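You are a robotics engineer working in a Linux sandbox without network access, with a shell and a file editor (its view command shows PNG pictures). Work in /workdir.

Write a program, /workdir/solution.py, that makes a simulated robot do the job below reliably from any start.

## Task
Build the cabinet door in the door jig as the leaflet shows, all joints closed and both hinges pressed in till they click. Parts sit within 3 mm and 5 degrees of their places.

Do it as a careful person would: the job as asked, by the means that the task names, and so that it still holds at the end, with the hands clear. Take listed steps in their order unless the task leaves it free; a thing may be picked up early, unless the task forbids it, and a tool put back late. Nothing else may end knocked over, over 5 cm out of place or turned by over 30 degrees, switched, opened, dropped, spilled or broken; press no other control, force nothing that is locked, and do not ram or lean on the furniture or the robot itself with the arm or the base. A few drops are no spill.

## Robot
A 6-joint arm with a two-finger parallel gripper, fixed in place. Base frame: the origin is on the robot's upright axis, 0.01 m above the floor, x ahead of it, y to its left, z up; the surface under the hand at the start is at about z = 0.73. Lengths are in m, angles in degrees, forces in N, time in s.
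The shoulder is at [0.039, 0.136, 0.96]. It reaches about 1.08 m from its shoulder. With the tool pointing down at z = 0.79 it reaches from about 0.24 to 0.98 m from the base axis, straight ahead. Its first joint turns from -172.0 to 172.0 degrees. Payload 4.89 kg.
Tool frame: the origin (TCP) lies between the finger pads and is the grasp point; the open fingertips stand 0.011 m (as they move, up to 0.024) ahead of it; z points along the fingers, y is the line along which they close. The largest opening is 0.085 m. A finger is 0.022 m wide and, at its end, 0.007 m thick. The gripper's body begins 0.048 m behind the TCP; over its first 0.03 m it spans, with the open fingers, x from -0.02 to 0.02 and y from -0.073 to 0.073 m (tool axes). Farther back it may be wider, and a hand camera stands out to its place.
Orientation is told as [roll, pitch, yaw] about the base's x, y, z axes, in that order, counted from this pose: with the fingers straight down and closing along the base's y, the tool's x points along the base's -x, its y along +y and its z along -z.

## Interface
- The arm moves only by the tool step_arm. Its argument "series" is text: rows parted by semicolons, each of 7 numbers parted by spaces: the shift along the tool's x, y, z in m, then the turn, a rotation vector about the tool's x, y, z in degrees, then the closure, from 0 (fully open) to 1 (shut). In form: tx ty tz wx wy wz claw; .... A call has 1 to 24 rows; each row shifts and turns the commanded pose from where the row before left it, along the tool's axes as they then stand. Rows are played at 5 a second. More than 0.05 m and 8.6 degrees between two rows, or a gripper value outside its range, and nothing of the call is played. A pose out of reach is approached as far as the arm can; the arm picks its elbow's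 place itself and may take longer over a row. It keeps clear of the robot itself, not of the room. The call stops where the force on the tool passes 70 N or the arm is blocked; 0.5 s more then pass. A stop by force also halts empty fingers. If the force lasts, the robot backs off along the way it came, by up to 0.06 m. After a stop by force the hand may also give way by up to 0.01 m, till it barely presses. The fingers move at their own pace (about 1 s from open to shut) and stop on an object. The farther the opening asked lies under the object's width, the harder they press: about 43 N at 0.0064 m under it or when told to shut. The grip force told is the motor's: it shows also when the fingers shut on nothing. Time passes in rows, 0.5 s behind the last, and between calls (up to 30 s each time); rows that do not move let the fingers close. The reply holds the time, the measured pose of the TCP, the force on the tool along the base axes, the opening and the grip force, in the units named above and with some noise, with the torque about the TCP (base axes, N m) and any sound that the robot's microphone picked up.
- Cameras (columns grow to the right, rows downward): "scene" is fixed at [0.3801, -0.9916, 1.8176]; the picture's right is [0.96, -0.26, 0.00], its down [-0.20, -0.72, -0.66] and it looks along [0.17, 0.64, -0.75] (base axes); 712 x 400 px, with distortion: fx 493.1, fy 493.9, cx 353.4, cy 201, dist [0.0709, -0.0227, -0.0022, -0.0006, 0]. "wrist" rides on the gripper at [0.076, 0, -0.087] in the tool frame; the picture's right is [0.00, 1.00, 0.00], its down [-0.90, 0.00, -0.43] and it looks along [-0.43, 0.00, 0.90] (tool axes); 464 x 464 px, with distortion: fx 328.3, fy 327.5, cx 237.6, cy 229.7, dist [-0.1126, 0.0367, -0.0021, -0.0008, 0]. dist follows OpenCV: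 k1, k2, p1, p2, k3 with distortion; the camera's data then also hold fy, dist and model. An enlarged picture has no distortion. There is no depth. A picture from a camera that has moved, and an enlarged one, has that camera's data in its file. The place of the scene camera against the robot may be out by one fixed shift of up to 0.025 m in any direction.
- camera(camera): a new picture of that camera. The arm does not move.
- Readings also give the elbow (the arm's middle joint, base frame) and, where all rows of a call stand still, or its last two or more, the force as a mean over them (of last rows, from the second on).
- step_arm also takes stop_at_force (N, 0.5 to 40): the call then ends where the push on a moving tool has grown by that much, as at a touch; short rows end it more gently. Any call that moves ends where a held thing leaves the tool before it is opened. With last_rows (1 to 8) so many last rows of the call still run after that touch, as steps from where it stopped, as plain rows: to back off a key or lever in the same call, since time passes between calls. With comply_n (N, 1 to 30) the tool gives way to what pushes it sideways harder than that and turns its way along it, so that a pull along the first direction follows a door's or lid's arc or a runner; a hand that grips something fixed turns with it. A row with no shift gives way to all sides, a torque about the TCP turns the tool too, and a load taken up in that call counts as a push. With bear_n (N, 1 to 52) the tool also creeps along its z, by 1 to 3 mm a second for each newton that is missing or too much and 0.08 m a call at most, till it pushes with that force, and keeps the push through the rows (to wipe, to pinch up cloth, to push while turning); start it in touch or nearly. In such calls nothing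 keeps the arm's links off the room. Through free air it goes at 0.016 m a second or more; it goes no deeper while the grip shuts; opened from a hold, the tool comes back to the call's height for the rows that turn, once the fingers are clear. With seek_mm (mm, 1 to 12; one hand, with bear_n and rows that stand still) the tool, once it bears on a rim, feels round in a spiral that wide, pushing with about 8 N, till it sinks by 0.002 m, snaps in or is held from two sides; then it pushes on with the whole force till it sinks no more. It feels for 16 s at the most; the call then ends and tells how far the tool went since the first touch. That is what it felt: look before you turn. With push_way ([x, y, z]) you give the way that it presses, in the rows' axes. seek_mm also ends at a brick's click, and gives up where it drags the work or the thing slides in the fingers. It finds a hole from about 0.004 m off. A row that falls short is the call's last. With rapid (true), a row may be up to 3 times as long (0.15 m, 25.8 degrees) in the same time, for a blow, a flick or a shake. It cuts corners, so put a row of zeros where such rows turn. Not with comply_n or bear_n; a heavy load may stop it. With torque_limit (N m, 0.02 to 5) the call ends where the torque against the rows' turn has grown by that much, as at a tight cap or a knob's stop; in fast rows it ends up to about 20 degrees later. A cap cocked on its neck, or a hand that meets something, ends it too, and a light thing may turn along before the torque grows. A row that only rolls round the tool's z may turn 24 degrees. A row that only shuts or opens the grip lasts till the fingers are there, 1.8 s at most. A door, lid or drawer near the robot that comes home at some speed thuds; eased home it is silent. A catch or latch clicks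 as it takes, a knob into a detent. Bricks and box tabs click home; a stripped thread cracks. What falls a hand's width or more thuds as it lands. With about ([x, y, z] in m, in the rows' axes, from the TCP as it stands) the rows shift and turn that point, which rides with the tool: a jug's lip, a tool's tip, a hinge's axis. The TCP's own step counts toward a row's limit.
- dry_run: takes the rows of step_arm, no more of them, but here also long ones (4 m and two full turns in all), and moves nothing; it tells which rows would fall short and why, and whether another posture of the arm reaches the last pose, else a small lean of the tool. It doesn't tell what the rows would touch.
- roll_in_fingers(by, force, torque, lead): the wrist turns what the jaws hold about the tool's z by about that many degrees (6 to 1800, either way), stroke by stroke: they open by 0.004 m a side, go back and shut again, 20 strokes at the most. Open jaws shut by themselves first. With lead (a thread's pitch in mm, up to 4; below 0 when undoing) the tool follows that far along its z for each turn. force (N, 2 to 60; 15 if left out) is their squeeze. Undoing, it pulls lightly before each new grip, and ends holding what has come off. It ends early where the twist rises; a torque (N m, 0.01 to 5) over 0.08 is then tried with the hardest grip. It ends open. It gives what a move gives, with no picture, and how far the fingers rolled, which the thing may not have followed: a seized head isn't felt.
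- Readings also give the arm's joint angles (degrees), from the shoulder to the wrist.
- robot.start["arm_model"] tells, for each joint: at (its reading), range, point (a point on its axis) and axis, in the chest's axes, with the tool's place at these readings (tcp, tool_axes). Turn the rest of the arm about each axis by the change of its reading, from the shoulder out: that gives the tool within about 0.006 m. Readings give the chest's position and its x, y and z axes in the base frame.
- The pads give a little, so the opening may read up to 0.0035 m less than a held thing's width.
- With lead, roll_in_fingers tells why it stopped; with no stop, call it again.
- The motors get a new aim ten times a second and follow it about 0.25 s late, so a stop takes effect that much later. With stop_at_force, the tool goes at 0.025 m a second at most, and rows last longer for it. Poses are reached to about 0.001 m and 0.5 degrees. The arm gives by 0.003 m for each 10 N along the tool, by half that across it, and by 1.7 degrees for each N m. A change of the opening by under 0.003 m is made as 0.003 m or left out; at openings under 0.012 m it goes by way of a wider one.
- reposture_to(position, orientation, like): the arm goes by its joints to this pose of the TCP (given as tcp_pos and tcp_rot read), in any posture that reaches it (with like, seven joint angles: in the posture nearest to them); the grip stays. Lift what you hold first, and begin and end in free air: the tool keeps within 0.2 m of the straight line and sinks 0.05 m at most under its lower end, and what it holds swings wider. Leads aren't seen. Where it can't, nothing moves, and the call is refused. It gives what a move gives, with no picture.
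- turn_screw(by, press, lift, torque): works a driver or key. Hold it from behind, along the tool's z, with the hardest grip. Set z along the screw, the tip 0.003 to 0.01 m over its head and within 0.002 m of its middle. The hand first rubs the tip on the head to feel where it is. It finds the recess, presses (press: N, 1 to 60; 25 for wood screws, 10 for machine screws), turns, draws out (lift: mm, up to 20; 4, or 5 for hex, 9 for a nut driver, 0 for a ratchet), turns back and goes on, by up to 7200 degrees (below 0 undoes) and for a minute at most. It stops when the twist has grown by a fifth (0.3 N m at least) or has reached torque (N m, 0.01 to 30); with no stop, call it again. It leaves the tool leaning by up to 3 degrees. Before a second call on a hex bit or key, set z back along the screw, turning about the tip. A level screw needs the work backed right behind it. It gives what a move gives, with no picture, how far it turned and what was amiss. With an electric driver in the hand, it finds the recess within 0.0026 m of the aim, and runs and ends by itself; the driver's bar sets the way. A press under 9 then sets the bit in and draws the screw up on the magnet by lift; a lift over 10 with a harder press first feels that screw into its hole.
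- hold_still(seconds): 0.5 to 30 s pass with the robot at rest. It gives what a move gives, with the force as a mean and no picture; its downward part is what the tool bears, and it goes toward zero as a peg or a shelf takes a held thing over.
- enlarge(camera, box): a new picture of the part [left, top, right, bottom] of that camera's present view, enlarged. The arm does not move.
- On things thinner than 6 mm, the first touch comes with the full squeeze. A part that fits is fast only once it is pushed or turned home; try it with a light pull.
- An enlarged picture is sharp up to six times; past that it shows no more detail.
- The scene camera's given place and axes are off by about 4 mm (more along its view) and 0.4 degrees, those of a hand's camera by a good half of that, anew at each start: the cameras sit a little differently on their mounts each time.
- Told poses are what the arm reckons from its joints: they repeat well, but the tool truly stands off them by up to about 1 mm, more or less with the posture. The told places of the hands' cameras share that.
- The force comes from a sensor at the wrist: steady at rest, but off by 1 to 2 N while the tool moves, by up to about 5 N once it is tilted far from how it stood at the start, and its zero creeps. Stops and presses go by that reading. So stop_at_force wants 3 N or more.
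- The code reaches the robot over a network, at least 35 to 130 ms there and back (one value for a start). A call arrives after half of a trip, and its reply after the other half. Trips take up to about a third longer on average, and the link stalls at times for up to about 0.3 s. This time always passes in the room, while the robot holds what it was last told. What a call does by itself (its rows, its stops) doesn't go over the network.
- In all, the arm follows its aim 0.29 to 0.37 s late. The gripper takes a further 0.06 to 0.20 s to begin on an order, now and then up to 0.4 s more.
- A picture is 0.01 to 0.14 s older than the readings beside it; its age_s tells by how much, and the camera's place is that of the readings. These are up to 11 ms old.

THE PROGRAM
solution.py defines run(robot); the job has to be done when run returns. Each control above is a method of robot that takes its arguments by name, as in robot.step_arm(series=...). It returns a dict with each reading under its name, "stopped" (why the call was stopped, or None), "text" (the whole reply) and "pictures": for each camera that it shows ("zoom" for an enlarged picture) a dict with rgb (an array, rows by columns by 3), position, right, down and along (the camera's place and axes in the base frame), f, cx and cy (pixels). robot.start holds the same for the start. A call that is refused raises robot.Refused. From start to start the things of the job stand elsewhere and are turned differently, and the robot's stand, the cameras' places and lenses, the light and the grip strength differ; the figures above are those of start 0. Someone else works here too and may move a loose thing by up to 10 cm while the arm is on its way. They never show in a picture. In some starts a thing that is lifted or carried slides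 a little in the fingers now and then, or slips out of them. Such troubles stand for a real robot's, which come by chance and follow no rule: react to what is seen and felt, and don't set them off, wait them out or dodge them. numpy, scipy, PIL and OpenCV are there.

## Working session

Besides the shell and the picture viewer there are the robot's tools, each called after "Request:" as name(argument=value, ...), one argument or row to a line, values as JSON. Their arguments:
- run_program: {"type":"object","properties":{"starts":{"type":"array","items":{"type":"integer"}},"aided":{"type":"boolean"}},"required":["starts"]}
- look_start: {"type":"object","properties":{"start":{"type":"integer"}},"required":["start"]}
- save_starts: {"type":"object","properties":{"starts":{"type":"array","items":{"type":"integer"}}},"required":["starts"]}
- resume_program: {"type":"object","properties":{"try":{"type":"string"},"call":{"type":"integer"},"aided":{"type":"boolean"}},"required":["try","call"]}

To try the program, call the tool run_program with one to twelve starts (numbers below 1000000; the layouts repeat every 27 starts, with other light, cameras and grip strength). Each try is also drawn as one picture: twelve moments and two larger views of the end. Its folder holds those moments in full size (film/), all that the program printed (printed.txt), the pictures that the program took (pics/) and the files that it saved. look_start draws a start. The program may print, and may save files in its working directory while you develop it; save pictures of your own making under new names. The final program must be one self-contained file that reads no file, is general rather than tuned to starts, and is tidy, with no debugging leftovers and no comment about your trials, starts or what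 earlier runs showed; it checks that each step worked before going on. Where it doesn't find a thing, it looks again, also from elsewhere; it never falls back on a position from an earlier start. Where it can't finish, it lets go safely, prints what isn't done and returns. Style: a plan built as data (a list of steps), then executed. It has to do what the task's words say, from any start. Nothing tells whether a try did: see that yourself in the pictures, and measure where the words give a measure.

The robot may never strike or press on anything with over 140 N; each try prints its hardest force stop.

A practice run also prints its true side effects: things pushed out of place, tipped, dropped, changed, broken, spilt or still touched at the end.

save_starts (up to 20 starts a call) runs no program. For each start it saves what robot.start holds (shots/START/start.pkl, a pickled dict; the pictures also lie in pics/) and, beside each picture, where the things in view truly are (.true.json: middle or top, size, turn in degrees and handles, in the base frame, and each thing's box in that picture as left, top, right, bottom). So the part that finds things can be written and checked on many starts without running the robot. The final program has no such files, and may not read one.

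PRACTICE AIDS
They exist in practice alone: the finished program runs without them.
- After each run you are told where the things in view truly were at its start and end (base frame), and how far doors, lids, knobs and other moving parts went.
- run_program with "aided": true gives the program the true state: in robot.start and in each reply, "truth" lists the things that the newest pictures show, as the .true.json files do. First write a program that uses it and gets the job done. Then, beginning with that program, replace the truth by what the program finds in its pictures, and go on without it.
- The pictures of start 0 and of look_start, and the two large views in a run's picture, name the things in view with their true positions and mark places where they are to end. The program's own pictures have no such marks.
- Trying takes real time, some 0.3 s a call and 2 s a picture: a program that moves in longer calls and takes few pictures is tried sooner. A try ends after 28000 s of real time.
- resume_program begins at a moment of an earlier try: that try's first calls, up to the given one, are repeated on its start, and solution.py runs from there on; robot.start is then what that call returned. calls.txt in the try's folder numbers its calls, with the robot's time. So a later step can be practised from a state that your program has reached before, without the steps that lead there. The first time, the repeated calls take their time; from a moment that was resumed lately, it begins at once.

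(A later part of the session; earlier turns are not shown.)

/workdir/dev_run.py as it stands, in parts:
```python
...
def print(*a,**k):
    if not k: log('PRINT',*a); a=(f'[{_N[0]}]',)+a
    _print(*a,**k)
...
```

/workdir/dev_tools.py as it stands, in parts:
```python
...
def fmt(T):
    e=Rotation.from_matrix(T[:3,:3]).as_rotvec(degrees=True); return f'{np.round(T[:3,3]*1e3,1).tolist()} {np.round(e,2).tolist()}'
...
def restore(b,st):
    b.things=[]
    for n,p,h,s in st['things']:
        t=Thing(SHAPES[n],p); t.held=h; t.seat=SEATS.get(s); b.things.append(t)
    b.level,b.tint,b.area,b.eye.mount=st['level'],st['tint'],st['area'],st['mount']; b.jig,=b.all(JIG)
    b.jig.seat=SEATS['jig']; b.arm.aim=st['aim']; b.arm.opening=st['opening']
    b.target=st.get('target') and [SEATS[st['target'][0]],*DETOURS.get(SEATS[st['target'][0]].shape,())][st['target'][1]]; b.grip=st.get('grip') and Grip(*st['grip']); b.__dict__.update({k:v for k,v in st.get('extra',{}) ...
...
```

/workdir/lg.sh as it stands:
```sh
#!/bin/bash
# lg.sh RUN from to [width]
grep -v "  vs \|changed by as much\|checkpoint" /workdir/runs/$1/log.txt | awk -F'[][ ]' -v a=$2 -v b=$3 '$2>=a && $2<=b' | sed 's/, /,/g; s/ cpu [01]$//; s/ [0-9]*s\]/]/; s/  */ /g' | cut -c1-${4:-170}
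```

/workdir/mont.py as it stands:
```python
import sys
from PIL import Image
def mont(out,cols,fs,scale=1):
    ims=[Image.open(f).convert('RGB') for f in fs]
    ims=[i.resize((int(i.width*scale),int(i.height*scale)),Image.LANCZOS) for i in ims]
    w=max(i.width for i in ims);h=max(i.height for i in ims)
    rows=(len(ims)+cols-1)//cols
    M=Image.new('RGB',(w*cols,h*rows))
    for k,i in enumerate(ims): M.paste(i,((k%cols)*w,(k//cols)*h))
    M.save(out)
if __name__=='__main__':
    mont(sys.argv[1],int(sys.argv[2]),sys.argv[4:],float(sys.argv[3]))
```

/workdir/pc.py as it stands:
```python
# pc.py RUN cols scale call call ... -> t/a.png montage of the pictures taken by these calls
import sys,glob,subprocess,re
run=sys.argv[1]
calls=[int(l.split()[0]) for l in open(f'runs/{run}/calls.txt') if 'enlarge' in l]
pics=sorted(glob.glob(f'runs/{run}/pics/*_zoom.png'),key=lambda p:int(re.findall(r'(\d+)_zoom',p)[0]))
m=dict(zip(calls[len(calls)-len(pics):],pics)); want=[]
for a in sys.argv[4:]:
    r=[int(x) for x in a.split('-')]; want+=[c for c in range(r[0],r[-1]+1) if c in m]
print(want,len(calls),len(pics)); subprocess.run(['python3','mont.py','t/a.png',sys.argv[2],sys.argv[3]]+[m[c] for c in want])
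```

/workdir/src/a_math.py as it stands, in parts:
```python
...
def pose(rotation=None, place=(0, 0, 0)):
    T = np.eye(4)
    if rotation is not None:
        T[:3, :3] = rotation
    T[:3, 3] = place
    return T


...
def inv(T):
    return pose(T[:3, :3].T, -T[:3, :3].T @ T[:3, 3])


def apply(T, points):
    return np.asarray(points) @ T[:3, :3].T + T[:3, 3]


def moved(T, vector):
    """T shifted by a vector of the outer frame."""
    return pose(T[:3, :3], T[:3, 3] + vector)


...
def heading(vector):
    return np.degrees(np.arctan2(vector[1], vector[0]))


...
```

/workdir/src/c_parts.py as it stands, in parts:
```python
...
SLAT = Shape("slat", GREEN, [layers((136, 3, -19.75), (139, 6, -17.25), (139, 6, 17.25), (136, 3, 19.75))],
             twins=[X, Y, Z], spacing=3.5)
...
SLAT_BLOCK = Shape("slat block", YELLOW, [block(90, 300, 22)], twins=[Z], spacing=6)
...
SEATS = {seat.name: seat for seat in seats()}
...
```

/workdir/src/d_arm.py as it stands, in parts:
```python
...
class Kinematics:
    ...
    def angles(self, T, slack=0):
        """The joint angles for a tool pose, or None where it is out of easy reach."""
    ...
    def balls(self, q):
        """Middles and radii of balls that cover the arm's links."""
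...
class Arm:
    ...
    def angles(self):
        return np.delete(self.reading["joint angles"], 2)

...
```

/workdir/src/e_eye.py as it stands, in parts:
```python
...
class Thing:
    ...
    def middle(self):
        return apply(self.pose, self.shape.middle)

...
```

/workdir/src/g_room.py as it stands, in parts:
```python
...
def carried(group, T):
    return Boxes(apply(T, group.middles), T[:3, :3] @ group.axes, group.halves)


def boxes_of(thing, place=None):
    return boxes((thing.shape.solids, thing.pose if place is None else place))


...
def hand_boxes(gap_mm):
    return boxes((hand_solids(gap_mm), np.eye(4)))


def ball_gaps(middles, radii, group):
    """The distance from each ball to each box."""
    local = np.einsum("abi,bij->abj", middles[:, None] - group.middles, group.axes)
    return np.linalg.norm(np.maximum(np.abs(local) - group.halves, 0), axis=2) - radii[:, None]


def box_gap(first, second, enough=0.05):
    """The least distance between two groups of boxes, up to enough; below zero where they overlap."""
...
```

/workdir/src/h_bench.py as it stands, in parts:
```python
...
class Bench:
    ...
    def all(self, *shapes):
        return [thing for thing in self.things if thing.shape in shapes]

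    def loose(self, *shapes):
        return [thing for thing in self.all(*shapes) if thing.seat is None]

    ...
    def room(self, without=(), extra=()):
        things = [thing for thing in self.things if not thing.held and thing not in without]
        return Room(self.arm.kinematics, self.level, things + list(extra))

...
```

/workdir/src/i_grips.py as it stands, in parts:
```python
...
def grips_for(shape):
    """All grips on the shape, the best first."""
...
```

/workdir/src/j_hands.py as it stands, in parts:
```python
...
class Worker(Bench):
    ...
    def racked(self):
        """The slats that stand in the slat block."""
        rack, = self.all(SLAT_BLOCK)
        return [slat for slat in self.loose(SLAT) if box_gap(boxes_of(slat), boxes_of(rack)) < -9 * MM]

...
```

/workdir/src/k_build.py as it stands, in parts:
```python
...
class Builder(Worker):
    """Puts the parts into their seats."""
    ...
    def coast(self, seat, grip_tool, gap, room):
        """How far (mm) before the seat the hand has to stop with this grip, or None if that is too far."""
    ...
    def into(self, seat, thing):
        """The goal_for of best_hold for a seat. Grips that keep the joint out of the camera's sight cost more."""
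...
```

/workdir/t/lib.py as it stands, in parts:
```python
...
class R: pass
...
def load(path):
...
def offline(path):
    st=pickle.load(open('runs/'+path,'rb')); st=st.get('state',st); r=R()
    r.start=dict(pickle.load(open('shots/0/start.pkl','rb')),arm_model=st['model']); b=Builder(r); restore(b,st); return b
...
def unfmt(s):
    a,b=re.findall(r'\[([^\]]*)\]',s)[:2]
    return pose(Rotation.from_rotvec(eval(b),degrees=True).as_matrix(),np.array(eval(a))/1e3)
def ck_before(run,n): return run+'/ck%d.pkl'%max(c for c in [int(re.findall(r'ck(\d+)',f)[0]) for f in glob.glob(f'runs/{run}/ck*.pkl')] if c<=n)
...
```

View /workdir/t/a.png

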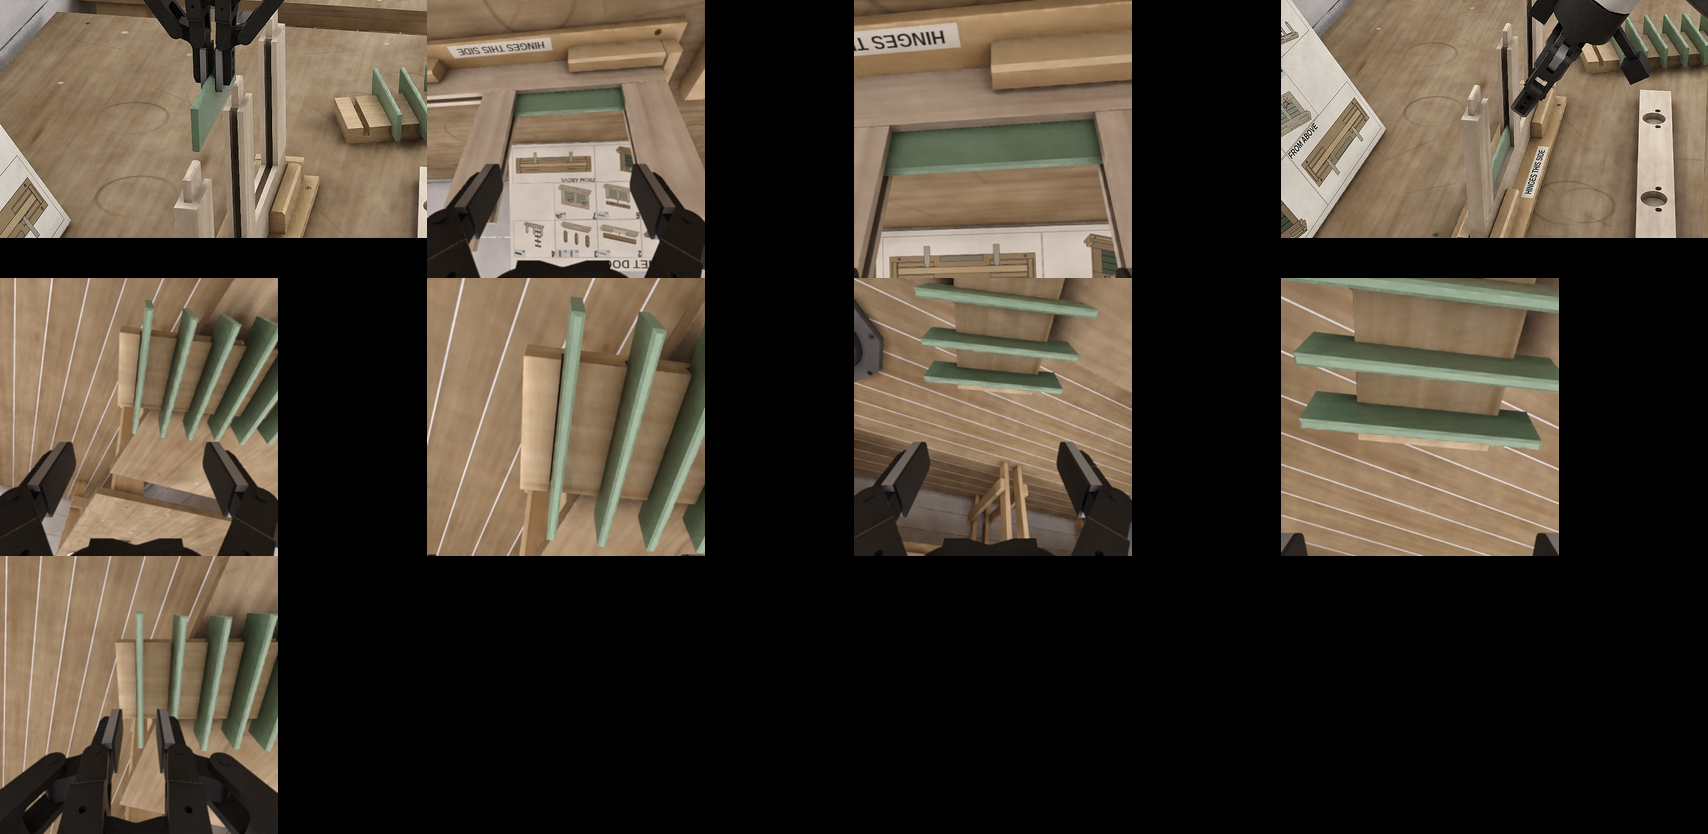

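```bash
cd /workdir && grep -h "next_move slat" runs/02[4-8]_*/log.txt | sed 's/.*cost/cost/; s/cpu.*//; s/rock.*//' | sort | uniq -c | sort -rn | head -20; ./lg.sh 028_start28 88 200 150 | head -50; python3 mont.py t/a.png 2 1.0 $(for r in 12 15 16 28; do ls runs/028_start$r/film/* | tail -2 | head -1; done); ls runs/028_start12/film; ls shots
```

```text
    148 cost 0.0 grip [0.0, 0.0, 28.0] [0.0, 180.0, 0.0] open 24 
     77 cost 0.5 grip [0.0, 0.0, 28.0] [0.0, 180.0, 0.0] open 24 
     70 cost 0.1 grip [0.0, 0.0, 28.0] [0.0, 180.0, 0.0] open 24 
      6 cost 2.2 grip [0.0, -21.7, 0.0] [0.0, 127.28, 127.28] open 58 
      6 cost 1.7 grip [0.0, -21.7, 0.0] [0.0, 127.28, 127.28] open 58 
      6 cost 1.4 grip [0.0, -21.7, 0.0] [0.0, 127.28, 127.28] open 58 
      6 cost 1.3 grip [0.0, -21.7, 0.0] [0.0, 127.28, 127.28] open 58 
      5 cost 1.8 grip [0.0, -21.7, 0.0] [0.0, 127.28, 127.28] open 58 
      4 cost 2.7 grip [20.0, -21.7, 0.0] [0.0, 127.28, 127.28] open 58 
      4 cost 1.0 grip [0.0, 0.0, 28.0] [0.0, 180.0, 0.0] open 18 
      4 cost 0.7 grip [0.0, 0.0, 28.0] [0.0, 180.0, 0.0] open 24 
      4 cost 0.4 grip [0.0, -15.2, 0.0] [0.0, 127.28, 127.28] open 58 
      4 cost 0.2 grip [0.0, 0.0, 28.0] [0.0, 180.0, 0.0] open 24 
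      2 cost 3.5 grip [-9.8, -24.1, 0.0] [25.15, 113.44, 113.44] open 58 
      2 cost 2.0 grip [0.0, 0.0, 28.0] [0.0, 180.0, 0.0] open 14 
      2 cost 1.5 grip [0.0, 0.0, 28.0] [0.0, 180.0, 0.0] open 18 
      2 cost 1.2 grip [0.0, -21.7, 0.0] [0.0, 127.28, 127.28] open 58 
      2 cost 0.4 grip [0.0, 0.0, 28.0] [0.0, 180.0, 0.0] open 24 
      1 cost 5.8 grip [28.2, -24.1, 0.0] [25.15, 113.44, 113.44] open 58 
      1 cost 4.9 grip [-20.0, -21.7, 0.0] [0.0, 127.28, 127.28] open 44 
[91] take gap 18.8/19.0
[92] DROP plain stile [-6.6,-74.6,72.5] [0.03,-0.02,0.22] row 2 of 5
[95] PRINT fit the plain stile: the plain stile slipped out of the fingers
[108] find_missing [] [('center rail',[239.9,81.3,49.5])] cpu 25
[108] next_move plain stile seat=[0.0,-38.0,26.4] [-30.0,0.0,0.0] cost 0.0 grip [0.0,-19.0,0.0] [0.0,127.28,127.28] open 68 rock 0
[117] groove plain stile 1.80
[117] refresh plain stile [691.6,-39.6,762.6] [-70.65,67.02,-67.02] [-0.4,0.4,0.6]
[117] next_move plain stile seat=[0.0,-38.0,26.4] [-30.0,0.0,0.0] cost 0.0 grip [0.0,-19.0,0.0] [0.0,127.28,127.28] open 68 rock 0
[123] take gap 50.0/50.0
[124] DROP plain stile [6.7,-18.3,114.7] [-57.48,5.18,-2.37] row 6 of 16
[128] PRINT fit the plain stile: the plain stile slipped out of the fingers
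[140] find_missing [] [('plain stile',[-0.2,0.2,1.3])] cpu 8
[140] next_move plain stile seat=[0.0,-38.0,26.4] [-30.0,0.0,0.0] cost 0.0 grip [0.0,-19.0,0.0] [0.0,127.28,127.28] open 68 rock 0
[151] groove plain stile 1.81
[151] refresh plain stile [662.5,-19.1,762.4] [-67.8,-71.45,71.56] [-0.5,-0.1,0.4]
[151] next_move plain stile seat=[0.0,-38.0,26.4] [-30.0,0.0,0.0] cost 0.0 grip [0.0,-19.0,0.0] [0.0,127.28,127.28] open 68 rock 0
[158] take gap 50.0/50.0
[166] door [-0.1,-0.8,1.0] [0.1,0.08,-0.12] side [ 0. -0.2 -0.1] []
[166] held plain stile [-0.2,0.6,-0.1] [0.01,0.06,-0.16] 0.62/0.83 err [-0.1,1.1,-0.4] 
[174] door [-0.2,0.3,0.1] [0.03,-0.03,0.06] side [ 0. -0.2 0.2] []
[174] held plain stile [0.6,0.2,0.0] [-0.15,-0.08,0.16] 0.61/0.84 err [-0.5,0.3,-0.9] 
[183] door [-0.5,0.3,0.3] [0.05,-0.04,0.08] side [-0. -0.2 0.2] []
[183] held plain stile [-0.2,0.1,0.0] [-0.09,-0.02,0.09] 0.61/0.91 err [-0.2,0.4,-0.6] 
[183] line_up goal [-0.4,0.2,0.4] [0.05,-0.07,0.05] at [-0.7,-4.1,8.2] [-0.12,-0.07,0.06] cpu 2
[184] feed False [701.5,-53.5,791.4] [87.07,95.69,55.24] F [-0.5 -0.2 1.1] T [0.12 0.02 0.11]
[186] lower False [-0.7,-37.4,35.5] [-30.12,-0.05,0.07] [0.6,-0.7,0.4] cpu 2
[192] door [-0.5,0.3,0.3] [0.03,-0.03,0.07] side [-0. -0.2 0.2] []
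[192] held plain stile [-0.1,0.0,0.0] [0.03,-0.03,0.02] 0.61/0.91 err [-0.1,0.6,-0.6] 
[192] line_up goal [-0.4,0.2,0.4] [0.03,-0.06,0.04] at [-0.8,-4.0,8.2] [-0.09,-0.09,0.07]
[193] feed False [701.5,-53.4,791.4] [87.07,95.69,55.24] F [-0.4 -0.6 1.2] T [ 0.11 -0.03 0.1 ]
[195] lower False [-0.8,-37.4,35.5] [-30.09,-0.07,0.1] [0.5,-0.5,0.4]
00_0s.png
01_35s.png
02_107s.png
03_141s.png
04_200s.png
05_278s.png
06_392s.png
07_550s.png
08_759s.png
09_894s.png
10_1047s.png
11_1193s.png
0
1
10
11
2
3
4
5
6
7
8
9
```

View /workdir/t/a.png

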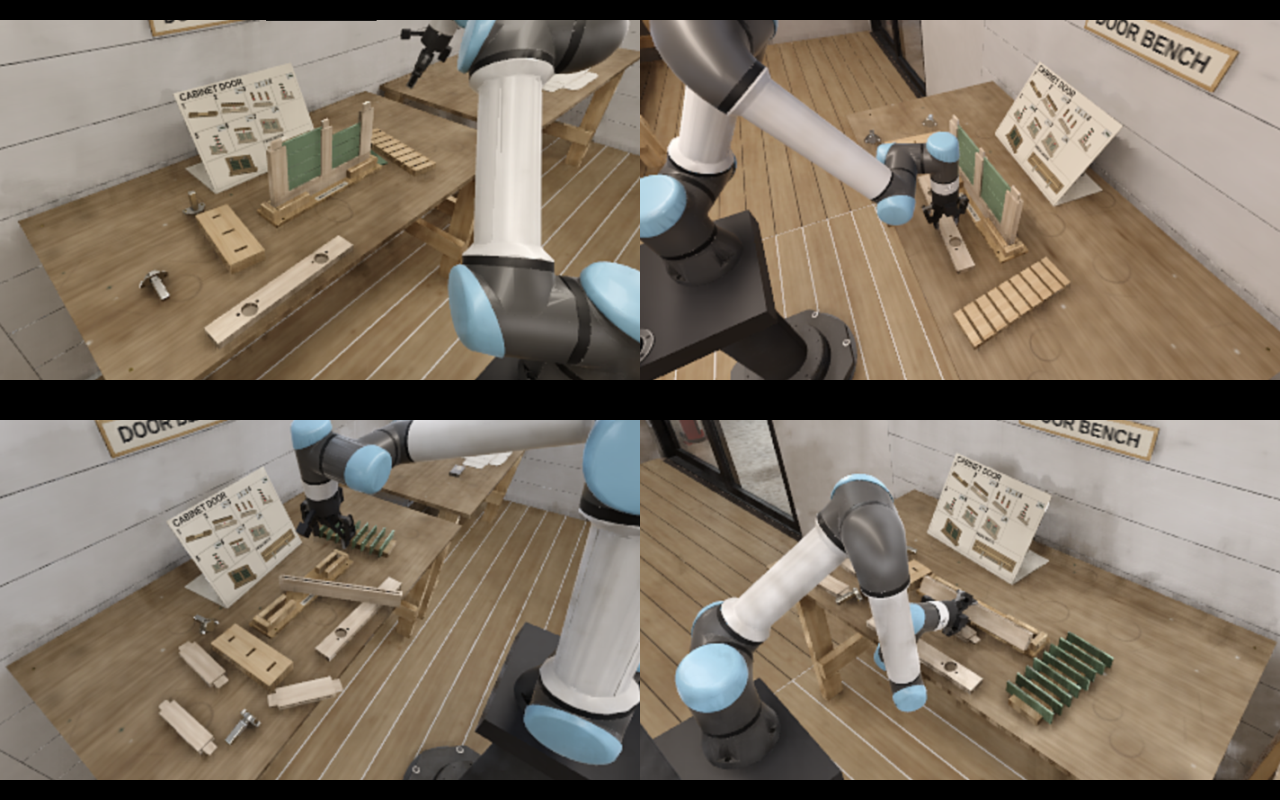

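```bash
cd /workdir && grep "^\[18[3-7] " runs/028_start28/log.txt | cut -c1-330; ./lg.sh 028_start15 120 200 150 | grep -v " door \|held"; ./lg.sh 028_start15 715 780 150 | grep -v " door ";  ./lg.sh 028_start16 100 130 150; ./lg.sh 028_start12 425 470 150
```

```text
[183 469s]    door [-0.5, 0.3, 0.3] [0.05, -0.04, 0.08] side [-0.  -0.2  0.2] []
[183 469s]    held plain stile [-0.2, 0.1, 0.0] [-0.09, -0.02, 0.09] 0.61/0.91 err [-0.2, 0.4, -0.6]  cpu 0
[183 469s]   line_up goal [-0.4, 0.2, 0.4] [0.05, -0.07, 0.05] at [-0.7, -4.1, 8.2] [-0.12, -0.07, 0.06] cpu 2
[184 471s]    ! stopped in row 4: the force on the tool changed by as much as was asked; the commanded pose now lies on the row's line, as far along as the tool got [-0.5, -0.2, 1.1] 0.05
[184 471s]   feed False [701.5, -53.5, 791.4] [87.07, 95.69, 55.24] F [-0.5 -0.2  1.1] T [0.12 0.02 0.11] cpu 0
[186 473s]   lower False [-0.7, -37.4, 35.5] [-30.12, -0.05, 0.07] [0.6, -0.7, 0.4] cpu 2
[120] PRINT fit the plain stile: the plain stile slipped out of the fingers
[132] find_missing [] [('plain stile',[0.3,0.0,0.3])] cpu 10
[132] next_move plain stile seat=[0.0,-38.0,26.4] [-30.0,0.0,0.0] cost 0.0 grip [0.0,-19.0,0.0] [0.0,127.28,127.28] open 68 rock 0
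[140] groove plain stile 1.77
[140] refresh plain stile [667.1,-91.8,742.2] [-74.5,-60.58,60.55] [0.1,0.2,0.2]
[140] next_move plain stile seat=[0.0,-38.0,26.4] [-30.0,0.0,0.0] cost 0.0 grip [0.0,-19.0,0.0] [0.0,127.28,127.28] open 68 rock 0
[147] take gap 49.9/50.0
[171] line_up goal [0.4,0.2,0.1] [0.02,-0.12,0.01] at [0.2,-4.2,7.6] [-0.2,-0.38,0.13] cpu 2
[172] feed False [718.1,-128.9,783.4] [92.92,86.31,50.11] F [0.3 1.9 1. ] T [-0.12 0.22 -0.22]
[173] lower True [0.3,-38.1,26.2] [-30.0,-0.02,0.2] [-1.0,0.6,1.3] cpu 2
[175] PRINT fit the plain stile: the plain stile was set down to be gripped anew
[176] next_move plain stile seat=True cost 0.0 grip [30.0,0.0,27.3] [0.0,180.0,0.0] open 37 rock 0
[181] refresh plain stile [740.5,-127.1,771.2] [-22.98,24.52,-91.67] [-0.5,-0.1,0.2]
[181] next_move plain stile seat=True cost 0.0 grip [30.0,0.0,27.3] [0.0,180.0,0.0] open 37 rock 0
[187] take gap 18.7/19.0
[716] joined right slat 4 True home 1.00 else 0.89
[716] inspect right slat 4 None None
[716] STEP fit the hinge stile t=1118
[716] next_move hinge stile seat=True cost 0.4 grip [30.0,-19.0,0.0] [0.0,127.28,127.28] open 68 rock 0
[720] refresh hinge stile [583.0,-95.6,742.2] [-65.45,74.79,-74.95] [0.0,-0.6,0.2]
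[720] next_move hinge stile seat=True cost 0.4 grip [30.0,-19.0,0.0] [0.0,127.28,127.28] open 68 rock 0
[726] take gap 49.9/50.0
[727] DROP hinge stile [-2.1,-135.4,98.6] [-71.38,6.82,-6.38] row 4 of 22
[728] ! heard: thud [0.6,1.3,-0.4] 0.0619
[730] PRINT fit the hinge stile: the hinge stile slipped out of the fingers
[742] find_missing [] [('hinge stile',[0.2,-0.3,-0.2])] cpu 2
[742] next_move hinge stile seat=True cost 0.4 grip [30.0,-19.0,0.0] [0.0,127.28,127.28] open 68 rock 0
[746] refresh hinge stile [652.3,-126.3,741.8] [-64.88,75.68,-75.71] [0.3,-0.3,-0.2]
[746] next_move hinge stile seat=True cost 0.4 grip [30.0,-19.0,0.0] [0.0,127.28,127.28] open 68 rock 0
[752] take gap 49.9/50.0
[753] ! heard: thud | stopped in row 24: the held thing left the tool; the commanded pose is now the measured one [0.2,1.4,0.9] 0.0112
[754] PRINT fit the hinge stile: the hinge stile slipped out of the fingers
[759] joined hinge stile False home 0.26 else 0.25
[762] joined hinge stile False home 0.24 else 0.29
[766] joined hinge stile False home 0.26 else 0.28
[766] PRINT fit the hinge stile: the hinge stile is not in its seat
[778] find_missing [] [('hinge stile',[-0.3,-0.1,0.4])] cpu 8
[778] PRINT fit the hinge stile: the hinge stile cannot be gripped as it lies
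[105] refresh plain stile [632.6,-45.1,757.2] [-0.19,0.34,93.45] [-0.4,-0.1,1.2]
[105] next_move plain stile seat=True cost 0.0 grip [30.0,0.0,27.3] [0.0,180.0,0.0] open 37 rock 0
[111] take gap 18.9/19.0
[112] DROP plain stile [32.7,-103.9,96.7] [-0.57,-0.21,113.91] row 11 of 31
[115] PRINT fit the plain stile: the plain stile slipped out of the fingers
[128] find_missing [] [('plain stile',[-0.4,-0.4,0.7])] cpu 41
[128] PRINT fit the plain stile: the plain stile cannot be gripped as it lies
[426] take gap 6.0/6.0
[427] DROP slat [228.3,20.2,235.1] [-0.41,0.16,126.2] row 10 of 37
[428] ! heard: thud [0.9,0.1,0.1] 0.0179
[430] PRINT fit the left slat 4: the slat slipped out of the fingers
[442] find_missing [] [('slat',[-0.7,0.1,2.9])] cpu 3
[442] next_move slat seat=True cost 0.0 grip [0.0,0.0,28.0] [0.0,180.0,0.0] open 24 rock 0
[448] PRINT fit the left slat 4: the slat is not where it was
[459] find_missing [] [('slat',[3.0,-0.1,2.0])] cpu 3
[459] next_move slat seat=True cost 0.0 grip [0.0,0.0,28.0] [0.0,180.0,0.0] open 24 rock 0
[465] refresh slat [786.7,-467.7,763.1] [8.14,6.99,80.83] [-0.3,0.3,1.1]
[465] next_move slat seat=True cost 0.4 grip [0.0,0.0,28.0] [0.0,180.0,0.0] open 24 rock 0
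```

```bash
cd /workdir && cat > /tmp/a.py <<'EOF'
exec(open('/workdir/t/lib.py').read())
b=offline(ck_before('028_start28',150)); T=unfmt('[701.5, -53.5, 791.4] [87.07, 95.69, 55.24]')
q=b.arm.kinematics.angles(T); print(q); m,r=b.arm.kinematics.balls(q); print((m[:,2]-r-b.level)*1e3)
for t in b.things:
    print(t.shape.name,round(ball_gaps(m,r,boxes_of(t)).min()*1e3),round(box_gap(carried(hand_boxes(50),T),boxes_of(t))*1e3),(apply(inv(b.jig.pose),t.middle)*1e3).round())
EOF
python3 /tmp/a.py | grep -v "^slat"; python3 pc.py 028_start28 2 1.0 183 192 108 140
```

```text
[-27.369  52.095 124.056 231.671  62.049  72.156]
[417.232 417.232 417.232 375.367 328.045 280.724 233.402 186.08  138.758  91.437  44.115  44.115  44.115  31.75   85.331 134.044 106.54 ]
hinge stile 44 35 [ -31. -223.   -2.]
door jig 184 10 [0. 0. 8.]
rail block 212 50 [-285.  -61.    4.]
leaflet 393 50 [-210.  296.  125.]
end rail 358 50 [-474.  -86.   -3.]
end rail 302 50 [-460. -200.   -3.]
cup hinge 259 50 [-354. -206.   -2.]
cup hinge 459 50 [-402.   94.   -3.]
center rail 344 50 [-81. 174.  47.]
plain stile 112 -12 [-39. -90.  17.]
[183, 192, 108, 140] 971 971
```

View /workdir/t/a.png

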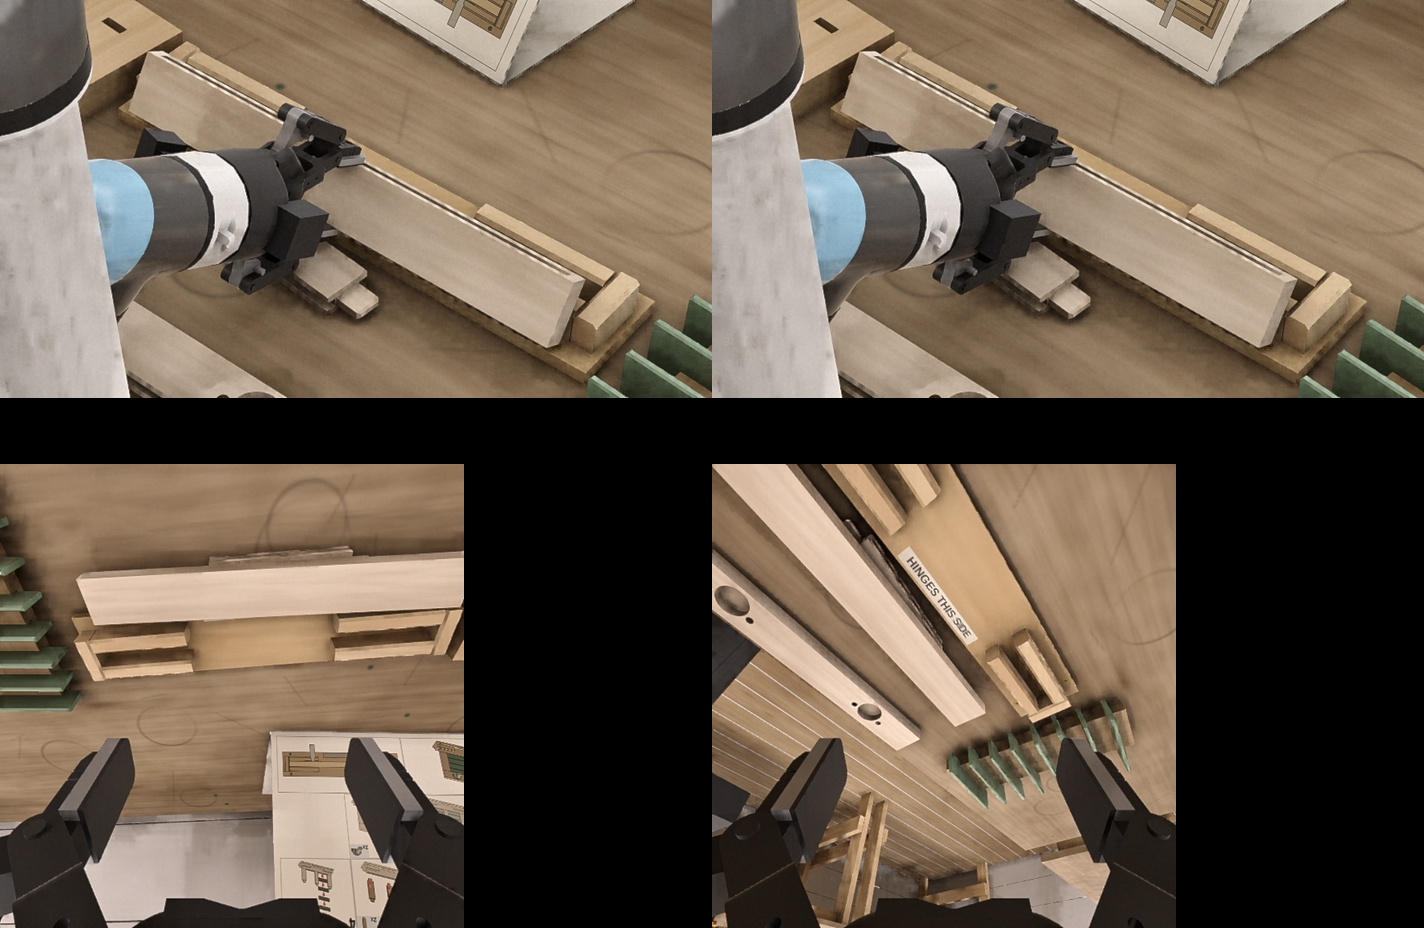

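```bash
cd /workdir && for s in 12 13 14 15 16; do f=$(ls runs/028_start$s/ck*.pkl | sed 's/.*ck//; s/.pkl//' | sort -n | head -1); cp runs/028_start$s/ck$f.pkl t/state$s.pkl; done; cat >> t/lib.py <<'EOF'
def mk(a):
    st=pickle.load(open(f't/state{a}.pkl','rb')); r=R(); r.start=dict(pickle.load(open('shots/0/start.pkl','rb')),arm_model=st['model']); b=Builder(r); restore(b,st); return b
def build_to(b,n):
    for name in list(SEATS)[1:n+1]:
        s=SEATS[name]; t=min(b.loose(s.shape),key=lambda t:np.linalg.norm(t.middle[:2])); t.seat=s; t.pose=b.jig.pose@s.pose
EOF
cat > /tmp/a.py <<'EOF'
exec(open('/workdir/t/lib.py').read())
G=[g for g in grips_for(SLAT) if g.width<.01 and g.inward[2]<0]
for a in range(17):
    b=mk(a); rack,=b.all(SLAT_BLOCK); slats=b.racked(); inward=-rack.pose[:3,1]*np.sign(rack.pose[:3,1]@rack.middle)
    def need(gs,spare):
        return [next((round(d*100) for d in np.arange(0,.3,.01) if any(b.arm.kinematics.angles(moved(s.pose@g.tool,d*inward+.03*Z),-spare) is not None for g in gs)),99) for s in sorted(slats,key=lambda s:s.middle@inward)[:3]]
    near=max(slats,key=lambda s:s.middle@inward)
    print(a,'plain',need([g for g in G if g.cost==0],6),'off',need([g for g in G if g.cost<=2],6),'tilt',need(G,6),'near rel jig',apply(inv(b.jig.pose),near.middle)[:2],(near.middle-b.jig.middle)[0].round(3),round(heading(inward)))
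b=mk(0); build_to(b,4); t=b.loose(SLAT)[0]
for g in G: 
    if g.cost in (0,2,3,5): print(fmt(g.tool),g.cost,b.coast(SEATS['left slat 1'],g.tool,g.width,b.room([t])),(r:=b.into(SEATS['left slat 1'],t)(g)) and round(r[0],1))
EOF
python3 /tmp/a.py
```

```text
0 plain [0, 0, 0] off [0, 0, 0] tilt [0, 0, 0] near rel jig [ 0.379 -0.222] -0.204 -174
1 plain [0, 0, 0] off [0, 0, 0] tilt [0, 0, 0] near rel jig [ 0.299 -0.191] -0.162 180
2 plain [8, 5, 1] off [7, 4, 0] tilt [3, 0, 0] near rel jig [ 0.321 -0.177] -0.202 165
3 plain [7, 3, 0] off [6, 2, 0] tilt [2, 0, 0] near rel jig [ 0.343 -0.102] -0.073 175
4 plain [13, 9, 5] off [11, 8, 4] tilt [5, 1, 0] near rel jig [ 0.329 -0.105] -0.124 -178
5 plain [3, 0, 0] off [2, 0, 0] tilt [0, 0, 0] near rel jig [ 0.331 -0.206] -0.203 176
6 plain [9, 5, 2] off [8, 4, 1] tilt [2, 0, 0] near rel jig [ 0.307 -0.149] -0.18 169
7 plain [11, 7, 3] off [10, 6, 2] tilt [4, 0, 0] near rel jig [ 0.36 -0.16] -0.136 -176
8 plain [6, 2, 0] off [5, 1, 0] tilt [0, 0, 0] near rel jig [ 0.334 -0.196] -0.232 173
9 plain [0, 0, 0] off [0, 0, 0] tilt [0, 0, 0] near rel jig [ 0.377 -0.202] -0.206 179
10 plain [0, 0, 0] off [0, 0, 0] tilt [0, 0, 0] near rel jig [ 0.334 -0.196] -0.217 176
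11 plain [0, 0, 0] off [0, 0, 0] tilt [0, 0, 0] near rel jig [ 0.298 -0.191] -0.204 151
12 plain [10, 7, 3] off [10, 6, 2] tilt [6, 2, 0] near rel jig [ 0.305 -0.13 ] -0.118 170
13 plain [6, 2, 0] off [3, 0, 0] tilt [0, 0, 0] near rel jig [ 0.437 -0.139] -0.123 -154
14 plain [14, 10, 6] off [11, 7, 3] tilt [0, 0, 0] near rel jig [ 0.41 -0.17] -0.134 -157
15 plain [0, 0, 0] off [0, 0, 0] tilt [0, 0, 0] near rel jig [ 0.339 -0.198] -0.221 -177
16 plain [2, 0, 0] off [1, 0, 0] tilt [0, 0, 0] near rel jig [ 0.363 -0.099] -0.098 -173
[0.0, 0.0, 28.0] [0.0, 180.0, 0.0] 0 52.0 0.5
[0.0, 0.0, 28.0] [180.0, -0.0, 0.0] 0 52.0 0.5
[20.0, 0.0, 28.0] [0.0, 180.0, 0.0] 2 52.0 0.5
[20.0, 0.0, 28.0] [180.0, -0.0, 0.0] 2 52.0 0.5
[-20.0, 0.0, 28.0] [0.0, 180.0, 0.0] 2 52.0 0.5
[-20.0, 0.0, 28.0] [180.0, -0.0, 0.0] 2 52.0 0.5
[-10.3, 0.0, 30.4] [0.0, 155.0, 0.0] 3 68.0 0.7
[-10.3, 0.0, 30.4] [175.73, -0.0, 38.96] 3 80.0 0.8
[10.3, 0.0, 30.4] [-0.0, -155.0, -0.0] 3 80.0 0.8
[10.3, 0.0, 30.4] [175.73, 0.0, -38.96] 3 60.0 0.6
[20.0, 0.0, 33.0] [0.0, 180.0, 0.0] 3 48.0 0.5
[20.0, 0.0, 33.0] [180.0, -0.0, 0.0] 3 48.0 0.5
[-20.0, 0.0, 33.0] [0.0, 180.0, 0.0] 3 48.0 0.5
[-20.0, 0.0, 33.0] [180.0, -0.0, 0.0] 3 48.0 0.5
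[9.7, 0.0, 30.4] [0.0, 155.0, 0.0] 5 96.0 1.0
[9.7, 0.0, 30.4] [175.73, -0.0, 38.96] 5 80.0 0.8
[30.3, 0.0, 30.4] [-0.0, -155.0, -0.0] 5 92.0 0.9
[30.3, 0.0, 30.4] [175.73, 0.0, -38.96] 5 92.0 0.9
[-30.3, 0.0, 30.4] [0.0, 155.0, 0.0] 5 92.0 0.9
[-30.3, 0.0, 30.4] [175.73, -0.0, 38.96] 5 92.0 0.9
[-9.7, 0.0, 30.4] [-0.0, -155.0, -0.0] 5 80.0 0.8
[-9.7, 0.0, 30.4] [175.73, 0.0, -38.96] 5 88.0 0.9
```

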